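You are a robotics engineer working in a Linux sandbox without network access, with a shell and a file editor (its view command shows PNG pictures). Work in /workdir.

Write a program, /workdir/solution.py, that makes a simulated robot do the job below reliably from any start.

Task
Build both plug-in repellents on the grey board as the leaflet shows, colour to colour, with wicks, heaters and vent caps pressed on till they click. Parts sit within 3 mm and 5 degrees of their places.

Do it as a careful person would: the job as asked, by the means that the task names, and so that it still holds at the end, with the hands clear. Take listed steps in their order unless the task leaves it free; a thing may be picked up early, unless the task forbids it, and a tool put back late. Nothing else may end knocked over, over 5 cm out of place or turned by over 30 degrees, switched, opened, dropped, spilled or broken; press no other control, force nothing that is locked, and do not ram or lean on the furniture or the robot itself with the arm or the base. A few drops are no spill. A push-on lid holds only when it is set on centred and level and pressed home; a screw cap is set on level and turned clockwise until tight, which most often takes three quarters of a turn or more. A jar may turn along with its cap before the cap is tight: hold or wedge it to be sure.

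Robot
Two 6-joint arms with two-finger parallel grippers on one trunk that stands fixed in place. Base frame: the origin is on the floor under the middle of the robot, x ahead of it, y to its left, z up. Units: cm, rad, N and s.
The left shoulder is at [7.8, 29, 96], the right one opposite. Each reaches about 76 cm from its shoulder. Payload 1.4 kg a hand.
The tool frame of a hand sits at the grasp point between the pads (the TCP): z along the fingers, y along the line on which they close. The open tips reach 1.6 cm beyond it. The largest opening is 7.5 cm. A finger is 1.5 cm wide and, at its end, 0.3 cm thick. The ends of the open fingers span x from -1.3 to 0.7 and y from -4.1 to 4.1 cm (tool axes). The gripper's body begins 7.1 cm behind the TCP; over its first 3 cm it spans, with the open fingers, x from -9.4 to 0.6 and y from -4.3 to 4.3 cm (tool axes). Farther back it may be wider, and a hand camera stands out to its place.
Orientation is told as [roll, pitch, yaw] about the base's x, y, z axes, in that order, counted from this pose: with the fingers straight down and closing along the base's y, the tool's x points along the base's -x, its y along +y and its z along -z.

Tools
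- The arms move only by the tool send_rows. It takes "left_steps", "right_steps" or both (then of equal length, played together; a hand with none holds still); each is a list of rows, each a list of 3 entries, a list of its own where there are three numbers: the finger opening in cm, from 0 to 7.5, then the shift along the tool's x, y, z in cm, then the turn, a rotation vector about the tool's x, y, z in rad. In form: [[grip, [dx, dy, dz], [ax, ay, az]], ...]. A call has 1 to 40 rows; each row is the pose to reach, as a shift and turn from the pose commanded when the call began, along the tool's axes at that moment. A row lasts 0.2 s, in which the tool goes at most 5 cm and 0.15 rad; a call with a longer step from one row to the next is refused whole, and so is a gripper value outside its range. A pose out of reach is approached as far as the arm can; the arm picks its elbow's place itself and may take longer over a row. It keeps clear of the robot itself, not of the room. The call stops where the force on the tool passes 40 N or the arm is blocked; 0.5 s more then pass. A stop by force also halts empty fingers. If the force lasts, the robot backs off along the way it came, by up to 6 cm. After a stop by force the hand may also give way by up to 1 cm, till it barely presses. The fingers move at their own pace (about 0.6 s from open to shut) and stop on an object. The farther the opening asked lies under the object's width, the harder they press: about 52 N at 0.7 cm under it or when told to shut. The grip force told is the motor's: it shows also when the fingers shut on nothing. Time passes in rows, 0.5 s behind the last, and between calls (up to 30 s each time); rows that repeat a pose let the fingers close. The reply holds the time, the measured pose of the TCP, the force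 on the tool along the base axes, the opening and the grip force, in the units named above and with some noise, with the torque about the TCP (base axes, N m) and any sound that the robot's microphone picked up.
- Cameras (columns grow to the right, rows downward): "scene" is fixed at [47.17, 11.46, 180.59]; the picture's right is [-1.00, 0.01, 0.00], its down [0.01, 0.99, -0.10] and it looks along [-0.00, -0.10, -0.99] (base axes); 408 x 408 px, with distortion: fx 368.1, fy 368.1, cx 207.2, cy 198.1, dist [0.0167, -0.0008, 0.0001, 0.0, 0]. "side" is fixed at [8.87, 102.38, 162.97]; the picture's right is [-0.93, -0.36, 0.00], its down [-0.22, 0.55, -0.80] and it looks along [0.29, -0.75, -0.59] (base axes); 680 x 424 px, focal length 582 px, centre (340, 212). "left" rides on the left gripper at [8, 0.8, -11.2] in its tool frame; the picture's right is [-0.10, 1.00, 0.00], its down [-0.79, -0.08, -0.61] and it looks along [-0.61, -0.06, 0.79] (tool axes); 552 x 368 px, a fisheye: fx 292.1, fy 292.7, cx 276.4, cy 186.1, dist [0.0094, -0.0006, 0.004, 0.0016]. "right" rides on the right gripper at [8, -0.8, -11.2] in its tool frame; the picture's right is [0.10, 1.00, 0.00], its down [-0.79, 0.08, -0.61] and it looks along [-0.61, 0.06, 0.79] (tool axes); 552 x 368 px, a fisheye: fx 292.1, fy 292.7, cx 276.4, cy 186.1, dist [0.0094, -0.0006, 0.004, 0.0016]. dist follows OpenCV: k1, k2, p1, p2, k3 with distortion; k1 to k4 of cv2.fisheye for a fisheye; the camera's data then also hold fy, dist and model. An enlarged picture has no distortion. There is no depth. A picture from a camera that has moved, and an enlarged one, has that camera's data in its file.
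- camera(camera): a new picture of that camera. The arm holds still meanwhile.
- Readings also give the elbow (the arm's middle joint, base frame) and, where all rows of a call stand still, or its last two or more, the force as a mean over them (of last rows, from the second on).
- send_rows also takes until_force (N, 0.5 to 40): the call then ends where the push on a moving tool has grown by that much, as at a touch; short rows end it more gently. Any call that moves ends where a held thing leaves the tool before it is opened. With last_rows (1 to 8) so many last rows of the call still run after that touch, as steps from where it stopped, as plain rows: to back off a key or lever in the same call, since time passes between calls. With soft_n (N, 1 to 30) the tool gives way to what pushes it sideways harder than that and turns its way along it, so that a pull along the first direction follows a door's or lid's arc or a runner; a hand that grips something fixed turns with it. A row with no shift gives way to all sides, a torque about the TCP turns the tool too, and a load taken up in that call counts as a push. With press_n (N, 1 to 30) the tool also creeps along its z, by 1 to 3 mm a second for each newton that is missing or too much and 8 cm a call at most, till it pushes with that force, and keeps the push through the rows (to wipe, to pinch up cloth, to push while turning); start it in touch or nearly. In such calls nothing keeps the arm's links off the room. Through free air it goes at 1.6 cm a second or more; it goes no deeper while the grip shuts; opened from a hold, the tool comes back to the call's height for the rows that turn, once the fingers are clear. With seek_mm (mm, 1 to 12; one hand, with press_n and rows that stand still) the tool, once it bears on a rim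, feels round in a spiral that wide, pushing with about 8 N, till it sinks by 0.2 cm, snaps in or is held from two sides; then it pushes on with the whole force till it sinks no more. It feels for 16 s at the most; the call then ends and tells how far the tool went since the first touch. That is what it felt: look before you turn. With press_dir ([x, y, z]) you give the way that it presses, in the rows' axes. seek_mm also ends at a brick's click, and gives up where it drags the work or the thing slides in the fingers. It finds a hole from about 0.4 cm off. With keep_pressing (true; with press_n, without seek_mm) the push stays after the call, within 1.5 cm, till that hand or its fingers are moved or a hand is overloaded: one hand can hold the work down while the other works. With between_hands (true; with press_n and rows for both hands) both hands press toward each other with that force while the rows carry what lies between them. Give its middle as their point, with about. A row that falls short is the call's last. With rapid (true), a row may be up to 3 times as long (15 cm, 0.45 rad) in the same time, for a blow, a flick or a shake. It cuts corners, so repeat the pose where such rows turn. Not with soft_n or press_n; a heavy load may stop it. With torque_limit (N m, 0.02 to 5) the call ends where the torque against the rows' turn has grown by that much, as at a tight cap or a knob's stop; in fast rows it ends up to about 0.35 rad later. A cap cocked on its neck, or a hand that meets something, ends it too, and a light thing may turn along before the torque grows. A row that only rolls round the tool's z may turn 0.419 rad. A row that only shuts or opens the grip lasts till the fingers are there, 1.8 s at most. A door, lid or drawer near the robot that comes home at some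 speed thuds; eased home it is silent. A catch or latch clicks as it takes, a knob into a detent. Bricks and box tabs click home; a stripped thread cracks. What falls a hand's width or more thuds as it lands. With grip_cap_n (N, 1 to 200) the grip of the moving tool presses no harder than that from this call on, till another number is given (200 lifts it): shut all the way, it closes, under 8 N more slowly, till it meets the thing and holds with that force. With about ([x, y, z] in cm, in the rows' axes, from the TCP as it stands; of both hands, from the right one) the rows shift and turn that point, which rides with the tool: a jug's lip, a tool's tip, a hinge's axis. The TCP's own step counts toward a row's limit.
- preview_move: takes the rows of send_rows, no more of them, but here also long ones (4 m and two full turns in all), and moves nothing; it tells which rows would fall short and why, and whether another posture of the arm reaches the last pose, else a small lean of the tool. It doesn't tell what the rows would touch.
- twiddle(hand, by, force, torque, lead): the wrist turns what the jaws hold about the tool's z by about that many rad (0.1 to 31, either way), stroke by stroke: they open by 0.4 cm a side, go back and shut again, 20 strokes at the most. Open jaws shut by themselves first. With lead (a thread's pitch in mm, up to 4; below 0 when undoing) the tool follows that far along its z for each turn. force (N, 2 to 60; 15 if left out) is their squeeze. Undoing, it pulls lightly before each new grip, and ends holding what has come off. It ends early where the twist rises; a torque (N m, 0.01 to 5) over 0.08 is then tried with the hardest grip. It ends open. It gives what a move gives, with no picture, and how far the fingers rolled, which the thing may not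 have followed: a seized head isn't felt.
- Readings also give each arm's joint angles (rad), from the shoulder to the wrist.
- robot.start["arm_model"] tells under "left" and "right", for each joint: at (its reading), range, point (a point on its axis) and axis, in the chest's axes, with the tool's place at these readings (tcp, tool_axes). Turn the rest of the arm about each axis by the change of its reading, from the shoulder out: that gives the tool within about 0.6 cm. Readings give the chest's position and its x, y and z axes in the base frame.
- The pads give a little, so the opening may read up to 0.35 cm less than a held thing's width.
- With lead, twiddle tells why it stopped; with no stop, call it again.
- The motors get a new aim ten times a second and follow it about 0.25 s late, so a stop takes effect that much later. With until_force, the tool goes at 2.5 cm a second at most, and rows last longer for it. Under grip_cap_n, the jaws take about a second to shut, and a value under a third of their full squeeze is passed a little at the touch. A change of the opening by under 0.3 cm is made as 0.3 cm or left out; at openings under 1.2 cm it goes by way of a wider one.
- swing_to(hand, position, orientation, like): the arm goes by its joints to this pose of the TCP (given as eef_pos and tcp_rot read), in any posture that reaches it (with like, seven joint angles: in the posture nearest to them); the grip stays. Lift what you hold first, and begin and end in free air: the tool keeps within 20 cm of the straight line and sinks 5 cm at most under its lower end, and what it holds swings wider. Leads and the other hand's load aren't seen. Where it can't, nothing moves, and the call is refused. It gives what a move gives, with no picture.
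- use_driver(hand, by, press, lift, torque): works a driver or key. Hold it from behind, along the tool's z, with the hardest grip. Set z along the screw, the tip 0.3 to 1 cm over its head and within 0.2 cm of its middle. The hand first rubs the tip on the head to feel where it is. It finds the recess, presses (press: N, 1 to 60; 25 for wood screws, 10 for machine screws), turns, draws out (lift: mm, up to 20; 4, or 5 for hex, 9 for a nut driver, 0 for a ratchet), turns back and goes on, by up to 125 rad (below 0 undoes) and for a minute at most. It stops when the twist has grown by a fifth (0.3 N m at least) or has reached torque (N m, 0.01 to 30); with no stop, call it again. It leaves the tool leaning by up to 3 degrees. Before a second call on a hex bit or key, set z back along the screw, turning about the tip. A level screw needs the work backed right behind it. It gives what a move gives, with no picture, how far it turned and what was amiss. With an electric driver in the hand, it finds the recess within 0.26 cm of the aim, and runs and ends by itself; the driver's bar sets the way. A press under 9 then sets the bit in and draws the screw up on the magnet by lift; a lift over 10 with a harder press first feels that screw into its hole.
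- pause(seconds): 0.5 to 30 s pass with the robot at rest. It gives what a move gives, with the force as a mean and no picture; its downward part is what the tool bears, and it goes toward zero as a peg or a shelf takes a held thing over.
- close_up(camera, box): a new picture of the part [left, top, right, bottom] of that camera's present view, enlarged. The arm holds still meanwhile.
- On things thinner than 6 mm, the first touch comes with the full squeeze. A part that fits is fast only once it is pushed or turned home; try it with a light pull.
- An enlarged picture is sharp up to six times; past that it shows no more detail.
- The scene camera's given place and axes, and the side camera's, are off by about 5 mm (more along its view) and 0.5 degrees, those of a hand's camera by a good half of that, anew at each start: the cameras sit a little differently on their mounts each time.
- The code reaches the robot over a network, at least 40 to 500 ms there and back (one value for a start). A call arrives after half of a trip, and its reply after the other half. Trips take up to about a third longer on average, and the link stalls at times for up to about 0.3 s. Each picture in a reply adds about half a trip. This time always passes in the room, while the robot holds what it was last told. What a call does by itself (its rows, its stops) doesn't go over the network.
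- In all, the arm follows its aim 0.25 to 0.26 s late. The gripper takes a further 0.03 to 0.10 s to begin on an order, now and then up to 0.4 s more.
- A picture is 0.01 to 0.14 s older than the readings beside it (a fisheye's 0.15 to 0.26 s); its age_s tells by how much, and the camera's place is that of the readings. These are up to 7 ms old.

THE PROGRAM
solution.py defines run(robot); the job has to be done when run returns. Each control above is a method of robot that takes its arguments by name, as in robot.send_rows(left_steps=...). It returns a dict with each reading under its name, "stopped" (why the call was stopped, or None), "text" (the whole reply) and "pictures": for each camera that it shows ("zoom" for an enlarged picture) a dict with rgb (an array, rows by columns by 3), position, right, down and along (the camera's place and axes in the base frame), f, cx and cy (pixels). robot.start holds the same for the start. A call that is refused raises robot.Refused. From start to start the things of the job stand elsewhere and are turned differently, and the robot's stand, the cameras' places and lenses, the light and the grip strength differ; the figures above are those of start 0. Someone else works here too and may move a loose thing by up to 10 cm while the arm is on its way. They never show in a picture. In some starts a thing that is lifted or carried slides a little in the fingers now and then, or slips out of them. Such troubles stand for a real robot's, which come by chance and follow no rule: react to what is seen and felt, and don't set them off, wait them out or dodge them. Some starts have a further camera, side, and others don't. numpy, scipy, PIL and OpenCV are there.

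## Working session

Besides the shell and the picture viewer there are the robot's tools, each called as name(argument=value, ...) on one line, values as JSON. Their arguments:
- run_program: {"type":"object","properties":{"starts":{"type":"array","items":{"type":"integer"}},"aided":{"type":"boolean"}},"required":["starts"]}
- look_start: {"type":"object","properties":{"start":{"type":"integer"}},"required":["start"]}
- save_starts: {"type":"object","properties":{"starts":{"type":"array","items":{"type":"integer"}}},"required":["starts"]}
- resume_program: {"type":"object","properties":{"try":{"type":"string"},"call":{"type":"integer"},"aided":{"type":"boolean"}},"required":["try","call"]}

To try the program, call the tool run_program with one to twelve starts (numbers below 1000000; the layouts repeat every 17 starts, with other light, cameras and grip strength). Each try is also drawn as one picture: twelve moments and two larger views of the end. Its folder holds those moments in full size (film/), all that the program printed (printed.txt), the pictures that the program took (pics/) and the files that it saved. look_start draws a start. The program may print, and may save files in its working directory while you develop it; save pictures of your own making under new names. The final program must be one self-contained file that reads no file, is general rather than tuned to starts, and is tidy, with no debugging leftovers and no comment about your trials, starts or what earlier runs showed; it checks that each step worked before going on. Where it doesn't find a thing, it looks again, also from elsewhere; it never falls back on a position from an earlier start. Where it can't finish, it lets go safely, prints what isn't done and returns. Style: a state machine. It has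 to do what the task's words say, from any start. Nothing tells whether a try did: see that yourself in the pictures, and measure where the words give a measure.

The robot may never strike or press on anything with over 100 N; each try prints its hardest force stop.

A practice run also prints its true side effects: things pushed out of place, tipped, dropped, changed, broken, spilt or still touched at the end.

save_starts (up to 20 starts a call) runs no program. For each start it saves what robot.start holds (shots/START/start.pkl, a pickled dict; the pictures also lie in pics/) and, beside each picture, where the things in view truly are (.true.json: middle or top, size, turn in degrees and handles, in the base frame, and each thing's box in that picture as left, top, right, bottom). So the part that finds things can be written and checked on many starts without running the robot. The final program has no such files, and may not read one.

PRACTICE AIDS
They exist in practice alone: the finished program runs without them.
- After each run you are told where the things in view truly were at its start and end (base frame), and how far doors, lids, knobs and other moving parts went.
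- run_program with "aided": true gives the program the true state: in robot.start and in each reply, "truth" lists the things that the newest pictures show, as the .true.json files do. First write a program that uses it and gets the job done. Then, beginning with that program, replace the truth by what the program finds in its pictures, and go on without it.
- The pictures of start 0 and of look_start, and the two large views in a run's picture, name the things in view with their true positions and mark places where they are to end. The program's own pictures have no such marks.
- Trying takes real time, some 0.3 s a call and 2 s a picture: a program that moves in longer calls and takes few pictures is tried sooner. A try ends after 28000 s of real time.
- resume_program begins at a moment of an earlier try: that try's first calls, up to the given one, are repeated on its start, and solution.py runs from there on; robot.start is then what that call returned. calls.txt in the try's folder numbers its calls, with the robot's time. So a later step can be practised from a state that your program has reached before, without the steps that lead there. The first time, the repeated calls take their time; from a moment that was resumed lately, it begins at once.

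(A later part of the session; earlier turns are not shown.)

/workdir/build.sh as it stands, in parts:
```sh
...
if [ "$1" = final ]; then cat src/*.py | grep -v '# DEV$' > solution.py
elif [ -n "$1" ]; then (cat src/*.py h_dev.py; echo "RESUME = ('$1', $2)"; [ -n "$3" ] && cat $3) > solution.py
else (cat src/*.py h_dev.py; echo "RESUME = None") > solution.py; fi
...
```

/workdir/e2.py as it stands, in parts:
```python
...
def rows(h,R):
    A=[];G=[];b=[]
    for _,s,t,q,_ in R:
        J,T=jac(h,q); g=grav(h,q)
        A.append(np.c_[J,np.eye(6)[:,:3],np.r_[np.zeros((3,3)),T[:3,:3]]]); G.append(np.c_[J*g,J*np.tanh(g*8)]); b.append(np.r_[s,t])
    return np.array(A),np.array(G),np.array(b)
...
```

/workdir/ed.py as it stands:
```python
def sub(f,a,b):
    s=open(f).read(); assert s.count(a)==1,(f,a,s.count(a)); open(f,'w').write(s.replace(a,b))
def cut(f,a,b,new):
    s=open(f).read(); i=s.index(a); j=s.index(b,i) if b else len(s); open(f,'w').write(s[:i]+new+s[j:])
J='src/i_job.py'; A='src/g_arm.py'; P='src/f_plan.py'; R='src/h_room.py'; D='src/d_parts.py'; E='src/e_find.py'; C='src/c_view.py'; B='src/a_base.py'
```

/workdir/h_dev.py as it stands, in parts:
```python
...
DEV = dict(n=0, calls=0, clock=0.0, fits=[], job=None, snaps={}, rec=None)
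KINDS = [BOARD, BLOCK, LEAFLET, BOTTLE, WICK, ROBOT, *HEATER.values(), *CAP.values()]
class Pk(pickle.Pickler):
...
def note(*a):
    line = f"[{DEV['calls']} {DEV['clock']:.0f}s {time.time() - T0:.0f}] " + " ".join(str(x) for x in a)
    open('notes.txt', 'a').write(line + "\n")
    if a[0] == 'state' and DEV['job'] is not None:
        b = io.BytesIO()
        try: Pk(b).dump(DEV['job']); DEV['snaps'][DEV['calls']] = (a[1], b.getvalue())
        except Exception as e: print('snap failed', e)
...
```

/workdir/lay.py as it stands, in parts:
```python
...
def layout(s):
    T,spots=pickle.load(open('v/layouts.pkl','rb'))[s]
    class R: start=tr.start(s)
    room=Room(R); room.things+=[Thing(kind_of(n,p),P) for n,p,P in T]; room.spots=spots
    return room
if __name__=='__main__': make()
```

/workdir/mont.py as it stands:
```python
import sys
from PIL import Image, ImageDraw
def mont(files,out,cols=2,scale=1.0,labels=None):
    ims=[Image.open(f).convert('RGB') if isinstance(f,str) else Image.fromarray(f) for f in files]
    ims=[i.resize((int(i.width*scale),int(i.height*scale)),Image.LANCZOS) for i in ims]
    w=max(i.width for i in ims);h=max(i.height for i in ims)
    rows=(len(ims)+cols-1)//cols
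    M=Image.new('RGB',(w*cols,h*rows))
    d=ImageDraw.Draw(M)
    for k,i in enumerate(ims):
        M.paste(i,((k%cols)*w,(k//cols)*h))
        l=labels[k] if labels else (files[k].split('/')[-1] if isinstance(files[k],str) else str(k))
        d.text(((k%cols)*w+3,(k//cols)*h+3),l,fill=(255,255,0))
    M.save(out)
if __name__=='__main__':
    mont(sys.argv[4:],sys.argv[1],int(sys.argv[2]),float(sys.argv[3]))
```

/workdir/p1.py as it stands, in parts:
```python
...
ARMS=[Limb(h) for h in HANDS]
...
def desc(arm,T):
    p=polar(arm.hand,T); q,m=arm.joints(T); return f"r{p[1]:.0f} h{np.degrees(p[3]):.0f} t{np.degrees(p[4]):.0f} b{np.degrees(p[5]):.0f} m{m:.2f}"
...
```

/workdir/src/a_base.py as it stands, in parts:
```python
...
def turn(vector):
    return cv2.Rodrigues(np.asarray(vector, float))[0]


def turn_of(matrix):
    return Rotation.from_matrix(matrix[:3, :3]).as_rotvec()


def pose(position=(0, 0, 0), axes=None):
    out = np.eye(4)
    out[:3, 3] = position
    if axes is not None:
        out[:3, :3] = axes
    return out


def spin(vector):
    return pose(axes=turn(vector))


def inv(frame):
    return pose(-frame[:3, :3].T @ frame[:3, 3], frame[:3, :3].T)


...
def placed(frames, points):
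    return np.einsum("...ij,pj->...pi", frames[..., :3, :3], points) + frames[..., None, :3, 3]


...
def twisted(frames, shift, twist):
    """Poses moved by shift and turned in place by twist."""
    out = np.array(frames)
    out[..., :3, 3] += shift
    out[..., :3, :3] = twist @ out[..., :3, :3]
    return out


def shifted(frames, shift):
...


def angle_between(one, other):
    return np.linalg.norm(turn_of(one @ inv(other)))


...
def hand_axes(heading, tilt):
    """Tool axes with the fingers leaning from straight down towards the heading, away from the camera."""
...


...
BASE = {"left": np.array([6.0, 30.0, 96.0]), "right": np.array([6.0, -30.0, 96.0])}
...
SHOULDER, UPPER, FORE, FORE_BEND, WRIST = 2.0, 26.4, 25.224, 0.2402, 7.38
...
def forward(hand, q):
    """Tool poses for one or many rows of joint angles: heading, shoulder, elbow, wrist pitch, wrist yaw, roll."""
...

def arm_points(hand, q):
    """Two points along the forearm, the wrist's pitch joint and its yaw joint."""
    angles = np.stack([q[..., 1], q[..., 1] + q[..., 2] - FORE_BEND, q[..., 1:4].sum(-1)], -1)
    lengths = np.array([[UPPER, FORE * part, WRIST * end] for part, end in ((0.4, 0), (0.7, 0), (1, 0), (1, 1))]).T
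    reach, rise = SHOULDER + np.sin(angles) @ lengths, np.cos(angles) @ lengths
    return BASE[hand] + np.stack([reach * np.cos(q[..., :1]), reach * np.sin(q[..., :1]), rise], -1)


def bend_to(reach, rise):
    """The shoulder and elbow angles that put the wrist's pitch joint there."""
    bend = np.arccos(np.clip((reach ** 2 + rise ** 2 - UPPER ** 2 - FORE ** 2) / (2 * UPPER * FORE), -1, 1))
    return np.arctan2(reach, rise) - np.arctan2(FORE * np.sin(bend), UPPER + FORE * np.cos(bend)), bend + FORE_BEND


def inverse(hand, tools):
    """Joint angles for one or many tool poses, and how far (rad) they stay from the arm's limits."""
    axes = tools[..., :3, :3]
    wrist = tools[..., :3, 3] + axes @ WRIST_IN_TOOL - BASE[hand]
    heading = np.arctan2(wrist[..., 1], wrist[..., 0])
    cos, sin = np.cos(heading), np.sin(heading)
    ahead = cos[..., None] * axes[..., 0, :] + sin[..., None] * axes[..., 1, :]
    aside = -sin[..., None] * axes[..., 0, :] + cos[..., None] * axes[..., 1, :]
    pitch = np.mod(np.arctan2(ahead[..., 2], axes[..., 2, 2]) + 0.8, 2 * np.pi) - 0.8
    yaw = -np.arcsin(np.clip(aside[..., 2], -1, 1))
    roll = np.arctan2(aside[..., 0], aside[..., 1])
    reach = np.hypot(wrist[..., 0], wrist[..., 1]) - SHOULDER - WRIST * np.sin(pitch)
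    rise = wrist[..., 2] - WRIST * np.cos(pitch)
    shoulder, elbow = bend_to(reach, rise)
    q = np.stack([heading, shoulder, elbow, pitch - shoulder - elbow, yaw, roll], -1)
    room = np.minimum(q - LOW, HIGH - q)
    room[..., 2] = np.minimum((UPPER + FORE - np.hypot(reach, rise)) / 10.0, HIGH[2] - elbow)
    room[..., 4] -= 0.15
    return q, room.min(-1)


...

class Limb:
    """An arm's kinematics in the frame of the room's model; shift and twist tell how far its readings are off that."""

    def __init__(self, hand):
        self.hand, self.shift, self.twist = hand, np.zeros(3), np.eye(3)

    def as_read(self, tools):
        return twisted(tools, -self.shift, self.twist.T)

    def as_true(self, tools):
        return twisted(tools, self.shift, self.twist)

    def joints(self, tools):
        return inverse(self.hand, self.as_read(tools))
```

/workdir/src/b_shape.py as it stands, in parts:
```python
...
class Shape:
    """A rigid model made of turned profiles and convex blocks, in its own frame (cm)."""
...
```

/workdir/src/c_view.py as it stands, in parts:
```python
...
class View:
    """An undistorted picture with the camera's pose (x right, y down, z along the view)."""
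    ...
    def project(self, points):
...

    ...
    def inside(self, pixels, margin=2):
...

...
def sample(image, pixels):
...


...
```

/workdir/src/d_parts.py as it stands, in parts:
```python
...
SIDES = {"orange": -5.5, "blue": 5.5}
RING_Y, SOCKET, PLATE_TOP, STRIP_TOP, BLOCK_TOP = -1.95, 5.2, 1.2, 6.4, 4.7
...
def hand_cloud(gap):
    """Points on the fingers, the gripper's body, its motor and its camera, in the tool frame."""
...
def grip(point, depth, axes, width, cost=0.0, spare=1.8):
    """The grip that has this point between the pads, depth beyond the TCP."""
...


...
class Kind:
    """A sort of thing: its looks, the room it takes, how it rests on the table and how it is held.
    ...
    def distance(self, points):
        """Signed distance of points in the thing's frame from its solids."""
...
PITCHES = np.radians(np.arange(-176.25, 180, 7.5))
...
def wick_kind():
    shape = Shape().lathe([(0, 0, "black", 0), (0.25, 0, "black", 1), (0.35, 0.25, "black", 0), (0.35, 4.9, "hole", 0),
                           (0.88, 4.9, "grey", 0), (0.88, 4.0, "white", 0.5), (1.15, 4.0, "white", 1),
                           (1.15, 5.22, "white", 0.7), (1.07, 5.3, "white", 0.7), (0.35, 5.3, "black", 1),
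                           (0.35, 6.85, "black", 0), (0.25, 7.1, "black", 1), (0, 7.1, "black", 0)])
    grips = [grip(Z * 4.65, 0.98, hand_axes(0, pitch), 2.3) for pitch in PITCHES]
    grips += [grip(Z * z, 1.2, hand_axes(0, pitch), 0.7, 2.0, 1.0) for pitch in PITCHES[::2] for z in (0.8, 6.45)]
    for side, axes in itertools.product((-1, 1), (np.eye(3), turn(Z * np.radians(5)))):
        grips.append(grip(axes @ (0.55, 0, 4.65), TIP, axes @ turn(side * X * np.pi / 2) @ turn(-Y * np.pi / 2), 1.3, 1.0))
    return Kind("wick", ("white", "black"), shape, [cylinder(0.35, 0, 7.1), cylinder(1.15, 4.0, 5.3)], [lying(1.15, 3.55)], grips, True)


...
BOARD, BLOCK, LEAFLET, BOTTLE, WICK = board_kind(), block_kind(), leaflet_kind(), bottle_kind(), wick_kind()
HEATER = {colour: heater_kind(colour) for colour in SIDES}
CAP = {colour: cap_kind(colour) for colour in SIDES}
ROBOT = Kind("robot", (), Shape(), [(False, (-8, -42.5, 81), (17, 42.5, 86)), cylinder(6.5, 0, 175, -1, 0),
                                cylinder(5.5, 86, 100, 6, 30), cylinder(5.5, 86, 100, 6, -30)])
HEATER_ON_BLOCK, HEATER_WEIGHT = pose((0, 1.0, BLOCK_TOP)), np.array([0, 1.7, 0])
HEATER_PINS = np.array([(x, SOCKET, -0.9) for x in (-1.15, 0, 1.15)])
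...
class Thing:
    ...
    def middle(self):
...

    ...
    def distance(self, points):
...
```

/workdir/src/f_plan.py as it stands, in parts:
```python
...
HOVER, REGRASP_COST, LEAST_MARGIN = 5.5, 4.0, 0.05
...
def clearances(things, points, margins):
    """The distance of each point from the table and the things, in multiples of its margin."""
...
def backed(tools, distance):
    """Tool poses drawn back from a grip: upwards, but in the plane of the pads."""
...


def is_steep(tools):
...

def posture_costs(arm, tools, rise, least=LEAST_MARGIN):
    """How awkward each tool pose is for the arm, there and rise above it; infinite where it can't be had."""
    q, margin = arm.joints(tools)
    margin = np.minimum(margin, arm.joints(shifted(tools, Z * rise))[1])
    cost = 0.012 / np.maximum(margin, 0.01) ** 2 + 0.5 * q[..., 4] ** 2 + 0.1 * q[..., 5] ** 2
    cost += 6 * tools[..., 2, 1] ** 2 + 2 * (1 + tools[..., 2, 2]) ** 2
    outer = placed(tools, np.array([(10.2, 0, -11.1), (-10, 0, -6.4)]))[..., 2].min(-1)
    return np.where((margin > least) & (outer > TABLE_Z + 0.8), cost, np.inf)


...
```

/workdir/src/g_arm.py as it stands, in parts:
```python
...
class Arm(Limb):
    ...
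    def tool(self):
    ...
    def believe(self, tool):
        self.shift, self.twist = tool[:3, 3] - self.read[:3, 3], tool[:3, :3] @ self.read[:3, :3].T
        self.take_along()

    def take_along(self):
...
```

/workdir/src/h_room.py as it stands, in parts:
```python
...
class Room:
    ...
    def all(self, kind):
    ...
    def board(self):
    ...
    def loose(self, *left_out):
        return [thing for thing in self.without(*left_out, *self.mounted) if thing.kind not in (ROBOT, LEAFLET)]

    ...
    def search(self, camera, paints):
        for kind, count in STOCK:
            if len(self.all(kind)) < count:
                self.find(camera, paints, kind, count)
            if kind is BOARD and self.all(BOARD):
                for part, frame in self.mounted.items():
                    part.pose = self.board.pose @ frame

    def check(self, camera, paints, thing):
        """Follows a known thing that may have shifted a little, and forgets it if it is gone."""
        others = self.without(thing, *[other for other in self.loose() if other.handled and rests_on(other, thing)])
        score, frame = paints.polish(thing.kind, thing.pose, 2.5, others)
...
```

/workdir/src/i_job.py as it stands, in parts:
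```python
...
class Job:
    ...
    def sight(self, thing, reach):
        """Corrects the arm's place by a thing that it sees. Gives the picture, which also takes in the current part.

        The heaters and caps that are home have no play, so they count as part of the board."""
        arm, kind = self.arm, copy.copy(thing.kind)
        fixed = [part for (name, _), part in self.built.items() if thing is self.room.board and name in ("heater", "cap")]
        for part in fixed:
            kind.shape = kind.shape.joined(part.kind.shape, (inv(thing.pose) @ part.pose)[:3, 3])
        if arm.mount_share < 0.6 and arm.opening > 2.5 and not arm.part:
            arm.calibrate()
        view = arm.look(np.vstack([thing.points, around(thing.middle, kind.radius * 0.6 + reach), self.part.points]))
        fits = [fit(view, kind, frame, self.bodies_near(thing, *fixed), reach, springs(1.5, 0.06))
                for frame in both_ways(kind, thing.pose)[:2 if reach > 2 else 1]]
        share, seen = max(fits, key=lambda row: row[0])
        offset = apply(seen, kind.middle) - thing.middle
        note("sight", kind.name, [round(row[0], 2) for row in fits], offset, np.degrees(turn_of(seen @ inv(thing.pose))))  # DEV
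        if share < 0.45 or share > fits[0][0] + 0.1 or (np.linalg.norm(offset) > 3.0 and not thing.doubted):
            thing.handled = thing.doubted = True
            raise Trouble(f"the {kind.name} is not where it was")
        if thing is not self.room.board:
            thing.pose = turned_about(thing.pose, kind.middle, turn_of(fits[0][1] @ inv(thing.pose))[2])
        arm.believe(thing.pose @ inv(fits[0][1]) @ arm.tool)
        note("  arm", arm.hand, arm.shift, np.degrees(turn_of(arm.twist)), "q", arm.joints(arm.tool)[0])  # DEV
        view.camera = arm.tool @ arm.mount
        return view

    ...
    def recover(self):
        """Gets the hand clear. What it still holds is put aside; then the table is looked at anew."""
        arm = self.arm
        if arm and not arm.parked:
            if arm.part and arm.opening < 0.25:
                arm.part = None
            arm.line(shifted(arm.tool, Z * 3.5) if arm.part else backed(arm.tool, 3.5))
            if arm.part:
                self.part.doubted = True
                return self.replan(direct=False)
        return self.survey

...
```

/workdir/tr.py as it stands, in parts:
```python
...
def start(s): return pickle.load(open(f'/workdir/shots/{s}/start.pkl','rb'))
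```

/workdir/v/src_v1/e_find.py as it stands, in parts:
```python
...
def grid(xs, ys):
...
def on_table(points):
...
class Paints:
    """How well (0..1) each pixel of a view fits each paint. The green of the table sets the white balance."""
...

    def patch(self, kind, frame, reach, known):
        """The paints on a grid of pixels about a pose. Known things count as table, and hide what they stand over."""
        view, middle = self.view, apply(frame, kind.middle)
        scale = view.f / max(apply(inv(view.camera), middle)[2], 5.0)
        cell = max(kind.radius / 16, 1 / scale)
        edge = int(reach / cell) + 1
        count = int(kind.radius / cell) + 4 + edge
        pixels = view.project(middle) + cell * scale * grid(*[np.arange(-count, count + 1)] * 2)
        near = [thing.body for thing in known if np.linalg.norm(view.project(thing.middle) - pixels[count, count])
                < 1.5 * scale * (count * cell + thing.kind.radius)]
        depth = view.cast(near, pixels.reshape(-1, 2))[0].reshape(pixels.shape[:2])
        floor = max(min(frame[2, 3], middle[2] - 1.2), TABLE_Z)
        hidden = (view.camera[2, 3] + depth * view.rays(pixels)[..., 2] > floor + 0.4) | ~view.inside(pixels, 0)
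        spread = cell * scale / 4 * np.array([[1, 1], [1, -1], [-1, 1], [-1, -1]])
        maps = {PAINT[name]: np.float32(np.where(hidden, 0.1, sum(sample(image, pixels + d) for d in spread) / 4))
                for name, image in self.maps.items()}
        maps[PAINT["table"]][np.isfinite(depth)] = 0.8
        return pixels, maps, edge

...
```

```bash
cd /workdir && python3 - <<'E'
from ed import *
cut(B,'def arm_points','def bend_to','''def arm_points(hand, q):
    """Two points along the forearm, the wrist's pitch joint, the motor that stands out there, and its yaw joint."""
    pitch = q[..., 1:4].sum(-1)
    angles = np.stack([q[..., 1], q[..., 1] + q[..., 2] - FORE_BEND, pitch, pitch - np.pi / 2], -1)
    lengths = np.array([[UPPER] * 5, FORE * np.array([0.4, 0.7, 1, 1, 1]), [0, 0, 0, WRIST, WRIST], [0, 0, 0, 5.8, 0]])
    reach, rise = SHOULDER + np.sin(angles) @ lengths, np.cos(angles) @ lengths
    return BASE[hand] + np.stack([reach * np.cos(q[..., :1]), reach * np.sin(q[..., :1]), rise], -1)


''')
sub(B,'''def inverse(hand, tools):
    """Joint angles for one or many tool poses, and how far (rad) they stay from the arm's limits."""''','''def inverse(hand, tools, offsets=0.0):
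    """Joint angles, less their offsets, for one or many tool poses, and how far (rad) they stay from their limits."""''')
sub(B,"pitch - shoulder - elbow, yaw, roll], -1)","pitch - shoulder - elbow, yaw, roll], -1) - offsets")
sub(B,'''def angle_between(one, other):''','''def difference(one, other):
    return np.r_[(one - other)[:3, 3], turn_of(one @ inv(other))]


def angle_between(one, other):''')
cut(B,'class Limb:',None,'''class Limb:
    """An arm's kinematics in the frame of the room's model.

    Its readings are off that frame by offsets of the wrist's joints, and then by a shift and a twist."""

    def __init__(self, hand):
        self.hand, self.offsets, self.shift, self.twist = hand, np.zeros(6), np.zeros(3), np.eye(3)
        self.sightings, self.mishaps = [], []

    def bent(self, tools, offsets):
        q = inverse(self.hand, tools)[0]
        return forward(self.hand, q + offsets) @ np.linalg.solve(forward(self.hand, q), tools)

    def as_read(self, tools):
        return self.bent(twisted(tools, -self.shift, self.twist.T), -self.offsets)

    def as_true(self, reads):
        return twisted(self.bent(reads, self.offsets), self.shift, self.twist)

    def joints(self, tools):
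        return inverse(self.hand, twisted(tools, -self.shift, self.twist.T), self.offsets)

    def learn(self, read, tool):
        """Fits the offsets to the last sighting in each posture so far; shift and twist take up the rest of this one."""
        q, spread = inverse(self.hand, read)[0], np.array([0.3, 0.3, 0.3, 0.012, 0.012, 0.03])
        slopes = [difference(moved, forward(self.hand, q)) / 1e-4 for moved in forward(self.hand, q + 1e-4 * np.eye(6)[3:])]
        self.sightings = [row for row in self.sightings if np.abs(row[0] - q).max() > 0.25]
        self.sightings.append((q, np.r_[slopes, np.eye(6)[:3], [difference(tool, read)]] / spread))
        system = np.hstack([np.eye(7, 6) / [0.035, 0.03, 0.035, 0.8, 0.8, 0.3]] + [rows for _, rows in self.sightings])
        self.offsets[3:] = np.linalg.lstsq(system[:6].T, system[6], rcond=None)[0][:3]
        rest = difference(tool, self.bent(read, self.offsets))
        self.shift, self.twist = rest[:3], turn(rest[3:])
''')
sub(A,'''        self.shift, self.twist = tool[:3, 3] - self.read[:3, 3], tool[:3, :3] @ self.read[:3, :3].T
        self.take_along()''','''        self.learn(self.read, tool)
        self.take_along()''')
sub(J,'''        note("  arm", arm.hand, arm.shift, np.degrees(turn_of(arm.twist)), "q", arm.joints(arm.tool)[0])  # DEV
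''','''        note("  arm", arm.hand, (arm.tool - arm.read)[:3, 3], np.degrees(turn_of(arm.tool @ inv(arm.read))), "q", arm.joints(arm.tool)[0], np.degrees(arm.offsets[3:]))  # DEV
        self.room.all(ROBOT)[0].pose = pose((arm.tool - arm.read)[:3, 3] * [1, 1, 0])
''')
sub(J,'''(np.linalg.norm(offset) > 3.0 and not thing.doubted)''','''(np.linalg.norm(offset) > 3.6 and not thing.doubted)''')
sub(J,'''        if arm and not arm.parked:
''','''        if arm and not arm.parked:
            arm.mishaps.append(arm.tool)
''')
sub(P,'''    outer = placed(''','''    for mishap in arm.mishaps:
        cost += 2 * np.exp(-(((tools - mishap) / [0.45, 0.45, 0.45, 8]) ** 2).sum((-1, -2)))
    outer = placed(''')
sub(P,'''    """How awkward each tool pose is for the arm, there and rise above it; infinite where it can't be had."""''','''    """How awkward each tool pose is for the arm, there and rise above it; infinite where it can't be had.

    Poses like those in which something went wrong count as awkward."""''')
sub(D,"grip(Z * z, 1.2, hand_axes(0, pitch), 0.7, 2.0, 1.0) for pitch in PITCHES[::2] for z in (0.8, 6.45)]","grip(Z * z, 0.75, hand_axes(0, pitch), 0.7, 2.0, 1.0) for pitch in PITCHES[::2] for z in (1.0, 2.2)]")
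sub(D,'''HEATER_ON_BLOCK, HEATER_WEIGHT''','''WALL, WALL_BEHIND_LEAFLET = Kind("wall", (), Shape(), [(False, (0, -150, 0), (20, 150, 200))]), 19.5
HEATER_ON_BLOCK, HEATER_WEIGHT''')
sub(E,'''    def patch(self''','''    def table_heading(self, guess):
        """The heading, near the guess, that is square to the table's longest straight edge."""
        spots = grid(np.arange(0, 100, 0.5), np.arange(-60, 70, 0.5))
        pixels = self.view.project(on_table(spots))
        table = cv2.medianBlur(np.uint8(sample(self.maps["table"], pixels) > 0.4), 5)
        edge = spots[(table > cv2.erode(table, None)) & self.view.inside(pixels, 5)]
        return max(guess + np.radians(np.arange(-8, 8, 0.5)),
                   key=lambda angle: (np.bincount(np.int32(edge @ [math.cos(angle), math.sin(angle)] + 200)) ** 3).sum())

    def patch(self''')
sub(R,'''                    part.pose = self.board.pose @ frame
''','''                    part.pose = self.board.pose @ frame
        for leaflet in self.all(LEAFLET) if not self.all(WALL) else ():
            heading = spin(Z * paints.table_heading(math.atan2(leaflet.pose[1, 1], leaflet.pose[0, 1])))
            self.things.append(Thing(WALL, pose(leaflet.pose[:3, 3] * [1, 1, 0]) @ heading @ pose(X * WALL_BEHIND_LEAFLET)))
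''')
sub(R,"not in (ROBOT, LEAFLET)]","not in (ROBOT, LEAFLET, WALL)]")
sub('h_dev.py',"WICK, ROBOT, *HEATER.values(), *CAP.values()]","WICK, ROBOT, *HEATER.values(), *CAP.values(), WALL]")
sub('lay.py',"room.spots=spots\n","room.spots=spots\n    L=room.all(LEAFLET)[0].pose; a=-np.pi/4*(s in (8,10,11,13)); room.things.append(Thing(WALL,pose(L[:3,3]*[1,1,0])@spin(Z*a)@pose(X*WALL_BEHIND_LEAFLET)))\n")
E
cat > w3.py <<'E'
from lay import *
bad=0
for s in range(17):
    room=layout(s); L=room.all(LEAFLET)[0]; out=[]
    for j in range(s,1100,17):
        if not os.path.exists(f'shots/{j}'): continue
        P=Paints(View(tr.start(j)['pictures']['scene'])); out.append(round(float(np.degrees(P.table_heading(math.atan2(L.pose[1,1],L.pose[0,1])))),1))
    print(s,out)
l=Limb('right'); T=forward('right',np.array([0.2,0.6,1.5,0.6,0.3,0.9])); off=np.r_[0,0,0,0.06,-0.03,0.04]
for q in ([0.2,0.6,1.5,0.6,0.3,0.9],[0.5,0.9,1.0,0.2,-0.3,-0.5],[0.1,0.3,2,0.3,0.5,1.3]):
    q=np.array(q); r=forward('right',q); t=shifted(forward('right',q+off),[1,-0.5,0]); print(difference(l.as_true(r),t)); l.learn(r,t); print(l.offsets,l.shift,np.abs(l.as_true(r)-t).max(),np.abs(l.as_read(t)-r).max(),np.abs(l.joints(t)[0]-q).max(), l.as_read([t,t]).shape)
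E
python3 w3.py
```

```text
0 [-0.3, -0.3, 0.2, 0.2]
1 [-0.5, 0.0, 0.5]
2 [-0.5, -1.0, 0.0]
3 [0.0, 1.0, -0.5]
4 [0.2]
5 [0.2]
6 [-0.0]
7 [0.5]
8 [-45.0, -45.5, -44.5]
9 [0.0]
10 [-45.5, -44.0, -45.0]
11 [-45.0, -44.5, -44.0]
12 [0.0]
13 [-45.0, -44.5, -44.5]
14 [-0.3, -0.3]
15 [0.5, 0.0]
16 [0.0, 0.0]
[ 0.343  0.149  0.446 -0.032 -0.056  0.023]
[ 0.     0.     0.     0.048 -0.028  0.024] [ 0.755 -0.467 -0.075] 3.3306690738754696e-16 1.4210854715202004e-14 8.881784197001252e-16 (2, 4, 4)
[ 0.015  0.063  0.152  0.002 -0.012 -0.007]
[ 0.     0.     0.     0.056 -0.025  0.039] [ 0.884 -0.46  -0.061] 3.3306690738754696e-16 1.4210854715202004e-14 9.992007221626409e-16 (2, 4, 4)
[-0.034 -0.043 -0.003 -0.004  0.001  0.002]
[ 0.     0.     0.     0.057 -0.027  0.038] [ 0.942 -0.456 -0.038] 4.440892098500626e-16 1.4210854715202004e-14 6.661338147750939e-16 (2, 4, 4)
```

```bash
cd /workdir && python3 - <<'E'
from ed import *
sub(D,"for z in (1.0, 2.2)]","for z in (0.9, 6.45)]")
E
(ONLY=3.5 python3 p1.py 0 1 2 3 4 5 6 7 9 12 14 15 16 > v/pa.txt &  ONLY=0.01 python3 p1.py 8 10 11 13 > v/pb.txt; wait); cat v/pa.txt v/pb.txt
```

```text
layout 0
  wick b: [l c5.5 w2.3 r30 h-4 t49 b0 m0.18 > r51 h-124 t-41 b0 m0.08 way 25] press l r51 h41 t15 b-0 m0.28
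  heater b: [r c5.3 w3.6 r49 h-24 t19 b-0 m0.70 > r39 h84 t19 b-0 m0.56 way 18] [l c0.7 w3.6 r54 h-18 t26 b0 m0.54 > r47 h39 t26 b0 m0.97 way 13] press l r48 h14 t12 b0 m0.49
  heater o: [l c6.0 w3.6 r52 h12 t41 b-0 m1.22 > r60 h-34 t41 b0 m0.35 way 16] [r c1.0 w3.6 r37 h75 t26 b-0 m0.67 > r55 h-18 t26 b0 m0.42 way 13] press r r55 h-3 t24 b0 m0.28
layout 1
  wick b: [r c5.9 w2.3 r49 h33 t11 b-0 m0.43 > r37 h-71 t11 b-0 m0.85 way 13] [r c1.3 w2.3 r37 h-70 t-26 b-0 m0.55 > r60 h-4 t64 b0 m0.98 way 21] press l r50 h4 t12 b0 m0.33
layout 2
  wick b: [r c5.8 w2.3 r40 h-12 t-4 b-0 m0.61 > r22 h-50 t-4 b-0 m0.67 way 8] [r c1.2 w2.3 r22 h-49 t-26 b-0 m0.75 > r46 h-9 t64 b0 m0.63 way 22] press r r47 h1 t12 b-0 m0.59
layout 3
  wick o: [l c3.7 w2.3 r33 h-5 t49 b0 m0.28 > r57 h-118 t-41 b0 m0.17 way 23] press l r57 h3 t27 b0 m0.22
  wick b: [l c6.3 w2.3 r41 h-32 t26 b-0 m1.08 > r31 h60 t26 b-0 m0.75 way 19] [l c1.2 w2.3 r32 h59 t-26 b-0 m0.59 > r52 h1 t64 b-0 m0.76 way 21] press l r53 h-17 t18 b0 m0.27
  heater o: [l c5.9 w3.6 r52 h7 t26 b-0 m0.70 > r41 h-87 t26 b0 m0.46 way 16] [l c1.2 w3.6 r41 h94 t26 b0 m0.32 > r54 h34 t26 b0 m0.45 way 14] press l r54 h-4 t21 b0 m0.26
  heater b: [r c7.1 w5.0 r50 h-31 t15 b-0 m0.40 > r45 h107 t15 b0 m0.17 way 21] [l c0.7 w3.6 r56 h7 t26 b0 m0.36 > r48 h23 t26 b0 m1.03 way 9] press l r49 h5 t12 b0 m0.37
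layout 4
layout 5
  wick o: NONE r59 drag c2.5 r59 h0 t32 b-0 m0.40 q[0.05 1.09 1.03 0.45 0.   0.  ] [-2.   4.6  0. ] 1s [l c7.7 w1.3 r56 h16 t30 b0 m0.49 > r31 h-20 t10 b0 m0.91 way 9] [l c1.3 w2.3 r32 h69 t-26 b-0 m0.69 > r41 h-2 t64 b-0 m0.43 way 24] press l r42 h-3 t12 b0 m0.81
layout 6
  wick b: [r c6.5 w2.3 r59 h3 t34 b-0 m0.41 > r45 h14 t34 b-0 m1.10 way 16] [l c1.5 w2.3 r41 h100 t-26 b-0 m0.60 > r50 h-4 t64 b0 m0.72 way 21] press l r51 h32 t15 b0 m0.28
layout 7
  wick o: [l c3.9 w2.3 r45 h-88 t26 b0 m0.43 > r54 h-109 t-64 b0 m0.27 way 18] press l r54 h-13 t21 b0 m0.27
  wick b: [r c5.8 w2.3 r40 h-40 t4 b-0 m0.85 > r36 h-74 t4 b-0 m0.86 way 8] [r c1.3 w2.3 r37 h-73 t-26 b-0 m0.61 > r55 h-3 t64 b0 m0.86 way 23] press r r56 h4 t24 b0 m0.21
layout 9
  bottle b: [r c4.9 w1.55 r65 h31 t60 b-0 m0.49 > r46 h-11 t60 b0 m0.74 way 15]
  wick o: [r c5.7 w2.3 r42 h-6 t4 b-0 m0.77 > r29 h-52 t4 b-0 m0.88 way 8] [r c1.3 w2.3 r30 h-52 t-26 b-0 m0.59 > r52 h-22 t64 b0 m0.86 way 23] press r r53 h27 t18 b0 m0.27
  wick b: [l c7.3 w2.3 r54 h68 t34 b-0 m0.22 > r31 h-48 t34 b-0 m0.59 way 25] [l c1.3 w2.3 r31 h-47 t-26 b-0 m0.51 > r53 h2 t64 b0 m0.79 way 18] press r r48 h-1 t12 b0 m0.51
layout 12
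  wick b: [l c5.8 w2.3 r41 h62 t4 b-0 m0.81 > r34 h-76 t4 b0 m0.83 way 19] [l c1.3 w2.3 r34 h-75 t-26 b-0 m0.70 > r55 h-4 t64 b0 m0.85 way 20] press l r56 h1 t24 b0 m0.24
layout 14
  wick o: [l c6.9 w2.3 r56 h-30 t26 b-0 m0.28 > r35 h63 t26 b-0 m0.90 way 17] [l c1.3 w2.3 r35 h62 t-26 b-0 m0.51 > r49 h10 t64 b-0 m0.70 way 22] press l r50 h-0 t12 b0 m0.32
layout 15
  wick o: [l c6.0 w2.3 r43 h-38 t19 b-0 m1.11 > r29 h-46 t19 b-0 m0.66 way 12] [l c1.2 w2.3 r29 h-44 t-26 b-0 m0.55 > r42 h3 t64 b0 m0.48 way 19] press l r43 h-2 t12 b0 m0.78
layout 16
  wick o: [r c3.7 w2.3 r48 h32 t41 b0 m0.97 > r58 h-114 t-49 b0 m0.14 way 23] press l r39 h2 t12 b0 m0.87
  wick b: [r c6.2 w2.3 r50 h52 t11 b-0 m0.39 > r41 h-85 t11 b-0 m0.60 way 22] [r c1.3 w2.3 r41 h-84 t-26 b-0 m0.62 > r64 h4 t64 b-0 m0.90 way 25] press l r50 h-2 t12 b0 m0.31
layout 8
  bottle b: [r c0.9 w3.5 r41 h-1 t34 b-0 m0.88 > r58 h-6 t34 b0 m0.47 way 15]
  bottle o: [l c2.0 w3.5 r56 h1 t26 b0 m0.39 > r53 h60 t26 b0 m0.35 way 8]
  wick b: [l c1.4 w2.3 r51 h6 t41 b0 m1.23 > r43 h104 t-49 b-0 m0.54 way 19] press l r43 h3 t12 b0 m0.78
  wick o: NONE r61 drag c3.5 r62 h-35 t30 b19 m0.25 q[-0.32  1.19  0.87  0.48 -0.02  0.49] [-4.7 -1.6  0. ] 1s [l c8.5 w1.3 r57 h-53 t40 b0 m0.33 > r45 h73 t-0 b0 m0.62 way 21] [l c1.6 w2.3 r44 h-17 t41 b0 m0.93 > r53 h109 t-49 b-0 m0.41 way 19] press l r53 h-2 t18 b0 m0.25
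  heater b: [l c2.0 w5.0 r51 h14 t15 b-0 m0.37 > r43 h-103 t15 b0 m0.25 way 16] press l r41 h-1 t12 b0 m0.77
  heater o: [l c8.3 w5.0 r67 h-18 t52 b0 m0.23 > r55 h-14 t52 b0 m1.15 way 15] [r c0.9 w3.6 r43 h75 t26 b0 m0.69 > r54 h6 t26 b0 m0.55 way 10] press r r54 h4 t21 b-0 m0.24
  cap b: [l c0.3 w4.2 r34 h-8 t4 b0 m0.99 > r43 h5 t4 b0 m0.46 way 9] press l r43 h3 t12 b0 m0.65
  cap o: NONE r71 drag c4.5 r70 h-60 t35 b45 m0.15 q[ 0.14  1.38  0.73  0.07 -0.05  0.75] [-7.5 -2.7  0. ] 5s [l c1.3 w4.2 r62 h-4 t41 b-0 m0.38 > r52 h10 t41 b0 m1.22 way 12] press l r53 h-2 t21 b0 m0.29
layout 10
  bottle o: [l c0.5 w3.5 r50 h-5 t19 b-0 m0.65 > r43 h-72 t19 b0 m0.79 way 16]
  bottle b: [r c1.7 w3.5 r37 h-3 t41 b0 m0.56 > r63 h16 t41 b0 m0.24 way 16]
  wick b: [r c1.6 w2.3 r29 h-100 t-26 b-0 m0.72 > r63 h-24 t64 b0 m0.90 way 22] press l r54 h3 t21 b-0 m0.27
  wick o: [l c7.0 w2.3 r58 h2 t26 b-0 m0.22 > r53 h0 t26 b-0 m0.72 way 20] [r c1.5 w2.3 r30 h-86 t-26 b-0 m0.93 > r57 h-33 t64 b0 m0.74 way 23] press l r44 h4 t12 b0 m0.77
  heater b: [r c3.0 w5.0 r40 h-80 t45 b0 m0.43 > r63 h24 t45 b-0 m0.27 way 20] press l r54 h-2 t21 b-0 m0.26
  heater o: [l c7.0 w5.0 r64 h-20 t52 b0 m0.49 > r39 h-35 t52 b0 m0.66 way 15] [l c0.6 w3.6 r42 h-53 t-4 b0 m0.50 > r43 h93 t-4 b-0 m0.57 way 27] press l r43 h-1 t12 b0 m0.72
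  cap b: [r c4.0 w4.2 r25 h80 t49 b0 m0.18 > r63 h-4 t49 b-0 m0.52 way 18] press l r54 h-7 t24 b0 m0.30
  cap o: NONE r70 drag c5.1 r69 h-24 t50 b19 m0.07 q[-0.01  1.43  0.57  0.23 -0.02  0.25] [-8.4  7.1  0. ] 5s [l c1.3 w4.2 r62 h5 t41 b0 m0.44 > r43 h-2 t41 b0 m0.91 way 11] press l r44 h4 t12 b0 m0.64
layout 11
  bottle b: [l c3.3 w1.55 r64 h4 t45 b-0 m0.32 > r43 h1 t45 b0 m0.82 way 10]
  bottle o: [r c3.3 w1.55 r41 h5 t38 b-0 m0.83 > r61 h-2 t38 b0 m0.29 way 14]
  wick o: NONE r72 press l r52 h-37 t18 b0 m0.27
  wick b: NONE r34 press l r45 h4 t12 b0 m0.74
  heater b: [r c5.8 w5.0 r42 h90 t53 b0 m0.09 > r65 h-34 t53 b0 m0.19 way 23] press l r41 h-22 t12 b-0 m0.75
  heater o: [l c7.7 w5.0 r63 h-16 t45 b0 m0.38 > r36 h-45 t45 b0 m0.72 way 13] [r c1.3 w3.6 r37 h12 t34 b0 m0.74 > r57 h-13 t34 b-0 m0.48 way 9] press l r50 h-13 t12 b-0 m0.28
  cap b: [l c0.4 w4.2 r48 h4 t11 b-0 m0.62 > r44 h1 t11 b0 m0.64 way 12] press l r45 h4 t12 b0 m0.61
  cap o: [l c3.0 w4.2 r66 h2 t49 b0 m0.25 > r52 h10 t49 b-0 m1.20 way 13] press l r52 h3 t18 b0 m0.23
layout 13
  bottle o: [l c0.5 w3.5 r42 h1 t26 b0 m1.09 > r54 h-26 t26 b0 m0.52 way 7]
  bottle b: [r c1.3 w3.5 r39 h89 t-11 b0 m0.70 > r54 h115 t-11 b0 m0.17 way 12]
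  wick b: [r c2.6 w2.3 r51 h-26 t41 b0 m1.04 > r53 h115 t-49 b0 m0.28 way 22] press r r54 h-28 t21 b0 m0.27
  wick o: [r c6.3 w2.3 r30 h-13 t4 b0 m0.95 > r43 h23 t4 b0 m0.75 way 12] [l c1.7 w2.3 r34 h-54 t-26 b0 m0.48 > r53 h4 t64 b-0 m0.80 way 21] press l r54 h1 t21 b-0 m0.27
  heater b: [l c0.9 w3.6 r55 h-1 t26 b0 m0.45 > r55 h-13 t26 b0 m0.45 way 5] press l r55 h-16 t24 b-0 m0.29
  heater o: [l c2.4 w5.0 r63 h-23 t45 b0 m0.35 > r54 h-2 t45 b0 m1.30 way 7] press l r58 h3 t30 b-0 m0.25
  cap b: [l c0.5 w4.2 r41 h-12 t19 b0 m1.20 > r50 h-4 t19 b0 m0.50 way 8] press l r51 h3 t15 b-0 m0.26
  cap o: NONE r75 drag c8.8 r73 h90 t-0 b-63 m0.08 q[ 0.13  1.56  0.59 -0.1   0.07 -1.53] [-13.2   4.8   0. ] 1s [l c1.3 w4.2 r61 h0 t41 b0 m0.49 > r54 h4 t41 b0 m1.11 way 10] press l r54 h-9 t24 b0 m0.29
```

```bash
cd /workdir && cat > p3.py <<'E'
from p1 import *
def diag(room,part,top=6):
    kind=part.kind; frame=part.pose; grips=kind.grips
    level = -math.atan2(frame[2, 0], frame[2, 1]) + np.pi / 2 if abs(frame[2, 2]) < 0.7 else 0.0
    frames = np.array([frame @ spin(Z * (level + angle)) for angle in (np.radians(np.arange(0, 360, 10)) if kind.turned else [0.0])])
    tools = frames[:, None] @ np.array([row.tool for row in grips]); rows=[]
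    for arm in ARMS:
        c=np.where(is_steep(tools),posture_costs(arm,tools,HOVER),np.inf)
        for i,j in np.argwhere(np.isfinite(c)):
            T=tools[i,j]; way=np.stack([backed(T,p*HOVER) for p in (0,0.25,0.6,1)]); cloud=hand_cloud(round(grips[j].gap,1)); size=np.linalg.norm(cloud*[1,0,1],axis=1)
            r=clearances(room.things,placed(way,cloud),0.06+0.07*size); l=clearances(room.things,arm_points(arm.hand,arm.joints(way)[0]),5.0)
            e,h=r[:,size<3.5].min(),r[:,size>=3.5].min(); k=np.unravel_index(r.argmin(),r.shape); p=placed(way,cloud)[k]
            who=min([(t.distance(p[None])[0],t.kind.name) for t in room.things]+[(p[2]-74,'table')])[1]
            rows.append((min(e,h,l.min()**3),f'{arm.hand[0]} w{grips[j].width} c{c[i,j]:.1f} {desc(arm,T)} ends {e:.2f} hand {h:.2f} ({who} {cloud[k[1]].round(1)}) link {5*l.min():.1f}'))
    print(kind.name,part.middle.round(1),'axis',part.pose[:3,2].round(2),len(rows))
    for w in sorted({g.width for g in grips}):
        for r in [r for r in sorted(rows,key=lambda r:-r[0]) if f'w{w} ' in r[1]][:top]: print('   ',r[1])
if __name__=='__main__':
  for s in (5,8,11):
    room=layout(s); print('layout',s)
    for t in room.things[1:]: 
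        if s==11: print('  ',t.kind.name,t.middle.round(1))
    B=room.board
    for b,c in zip(room.all(BOTTLE),SIDES): b.pose=B.pose@pose((SIDES[c],RING_Y,PLATE_TOP))
    for w in room.all(WICK):
        if s==11 or np.linalg.norm(w.middle[:2]-[6,30])>57 and w.middle[1]>0: diag(room,w,3)
E
python3 p3.py; grep -E "choose|gripped" runs/020_start22/notes.txt | grep -A1 wick | cut -c1-150; python3 mont.py v/m.png 2 2 shots/45/pics/000_scene.png shots/28/pics/000_scene.png
```

```text
layout 5
wick [65.4 31.8 75.2] axis [-0.39  0.92  0.  ] 101
    l w0.7 c2.2 r58 h107 t-11 b-10 m0.14 ends 0.14 hand 6.07 (table [-0.6  1.1  1.6]) link 17.1
    l w0.7 c1.1 r58 h104 t-26 b-11 m0.19 ends -0.21 hand 2.69 (table [-0.6  1.1  1.6]) link 14.6
    l w0.7 c1.3 r60 h-78 t48 b15 m0.21 ends -0.38 hand 0.79 (table [ 0.6 -1.1  1.6]) link 14.8
    l w1.3 c0.3 r58 h21 t30 b0 m0.31 ends 1.17 hand 0.29 (heater [ 10.2  -2.  -11.1]) link 15.2
    l w1.3 c0.2 r58 h21 t35 b0 m0.52 ends 1.17 hand -0.61 (heater [ 10.2  -2.  -11.1]) link 14.2
    l w1.3 c0.2 r58 h21 t40 b0 m0.71 ends 1.17 hand -0.93 (heater [ 10.2  -2.  -11.1]) link 12.8
    l w2.3 c5.1 r59 h108 t-11 b-10 m0.11 ends 0.20 hand 6.21 (table [-0.6  2.3  1.6]) link 17.3
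    l w2.3 c1.6 r59 h107 t-18 b-11 m0.15 ends -0.09 hand 4.55 (table [-0.6  2.3  1.6]) link 16.2
    l w2.3 c1.2 r59 h105 t-26 b-11 m0.18 ends -0.30 hand 2.81 (table [-0.6  2.3  1.6]) link 14.8
layout 8
wick [64.6 12.7 75.2] axis [0.95 0.33 0.  ] 40
    l w0.7 c0.4 r59 h37 t34 b-0 m0.27 ends 0.51 hand -0.48 (board [ 10.2  -2.  -11.1]) link 12.5
    l w0.7 c0.4 r59 h44 t33 b-12 m0.52 ends -0.50 hand -0.21 (table [0.6 1.1 1.6]) link 13.2
    l w0.7 c1.1 r59 h44 t18 b-21 m0.26 ends -1.03 hand 2.13 (table [0.6 1.1 1.6]) link 16.3
    l w2.3 c0.6 r61 h35 t41 b-0 m0.24 ends 1.57 hand -0.12 (bottle [  7.6  -2.  -11.1]) link 12.4
    l w2.3 c0.5 r61 h35 t49 b-0 m0.46 ends 1.58 hand -0.53 (board [ 10.2  -2.  -11.1]) link 10.5
    l w2.3 c0.7 r61 h42 t33 b-12 m0.24 ends -0.54 hand 0.50 (table [0.6 2.3 1.6]) link 15.0
layout 11
   board [49.8 13.5 77.2]
   bottle [71.1 29.4 76.7]
   bottle [ 47.  -23.2  76.7]
   wick [77.5 21.2 75.2]
   heater [69.7 17.4 79.7]
   cap [72.3 39.2 74.8]
   wick [26.9  3.3 75.2]
   heater [38.5 -3.1 79.7]
   cap [ 30.2 -11.2  74.8]
   leaflet [68.5 -4.8 87.3]
   block [67.6 19.9 76.4]
   block [35.9 -1.2 76.4]
   wall [ 83.9 -20.2 100. ]
wick [77.5 21.2 75.2] axis [ 0.69 -0.72  0.  ] 4
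    l w0.7 c2.3 r69 h-70 t41 b41 m0.20 ends -1.76 hand -2.23 (heater [-4.7 -4.3 -6.4]) link 8.3
    l w0.7 c5.4 r69 h-64 t25 b45 m0.07 ends -4.49 hand -3.77 (heater [ 0.6 -2.4 -3. ]) link 6.4
    l w0.7 c3.2 r69 h-77 t35 b52 m0.35 ends -4.76 hand -3.94 (heater [-1.2 -2.4 -3. ]) link 7.3
    l w2.3 c4.8 r72 h-75 t35 b52 m0.08 ends -5.68 hand -4.41 (table [ 0.6 -2.3  1.6]) link 5.1
wick [26.9  3.3 75.2] axis [-0.75 -0.66  0.  ] 466
    l w0.7 c0.5 r34 h-79 t18 b-11 m0.58 ends -0.22 hand 0.80 (table [0.6 1.1 1.6]) link 10.5
    l w0.7 c1.0 r34 h-81 t4 b-20 m0.47 ends -0.41 hand -0.34 (table [0.6 1.1 1.6]) link 10.9
    l w0.7 c0.3 r34 h-83 t19 b-0 m0.59 ends 0.79 hand -0.52 (robot [-10.   -4.3  -6.4]) link 11.3
    r w1.3 c0.2 r38 h73 t10 b0 m0.82 ends 0.76 hand 0.38 (robot [-10.    4.3  -6.4]) link 11.9
    r w1.3 c0.2 r38 h73 t5 b0 m0.86 ends 1.17 hand -0.25 (robot [-10.    4.3  -6.4]) link 11.0
    r w1.3 c0.2 r38 h73 t-0 b0 m0.82 ends 1.17 hand -0.83 (robot [-10.    4.3  -6.4]) link 10.1
    l w2.3 c1.0 r34 h-89 t-11 b-20 m0.43 ends -2.74 hand -0.94 (block [0.6 2.  1.6]) link 8.3
    l w2.3 c0.4 r34 h-83 t-11 b10 m0.82 ends -2.90 hand -2.20 (block [0.6 2.  1.6]) link 5.5
    l w2.3 c0.2 r34 h-85 t-19 b-0 m0.86 ends -2.93 hand -2.28 (block [0.6 2.3 1.6]) link 4.8
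[53 77s 460] choose ('wick', 'blue') [ 41.83 -20.46  75.15] [2.0, 3.9, 1.7, 3.8] ('right', 2.3, True)
[58 87s 490] gripped 2.2 26.7 [-0.07  0.03  0.04]
--
[80 121s 695] choose ('wick', 'orange') [66.   31.99 75.15] [3.9] ('left', 0.7, True)
[86 139s 766] gripped 0.59 30.4 [-0.01 -0.2   0.03]
```

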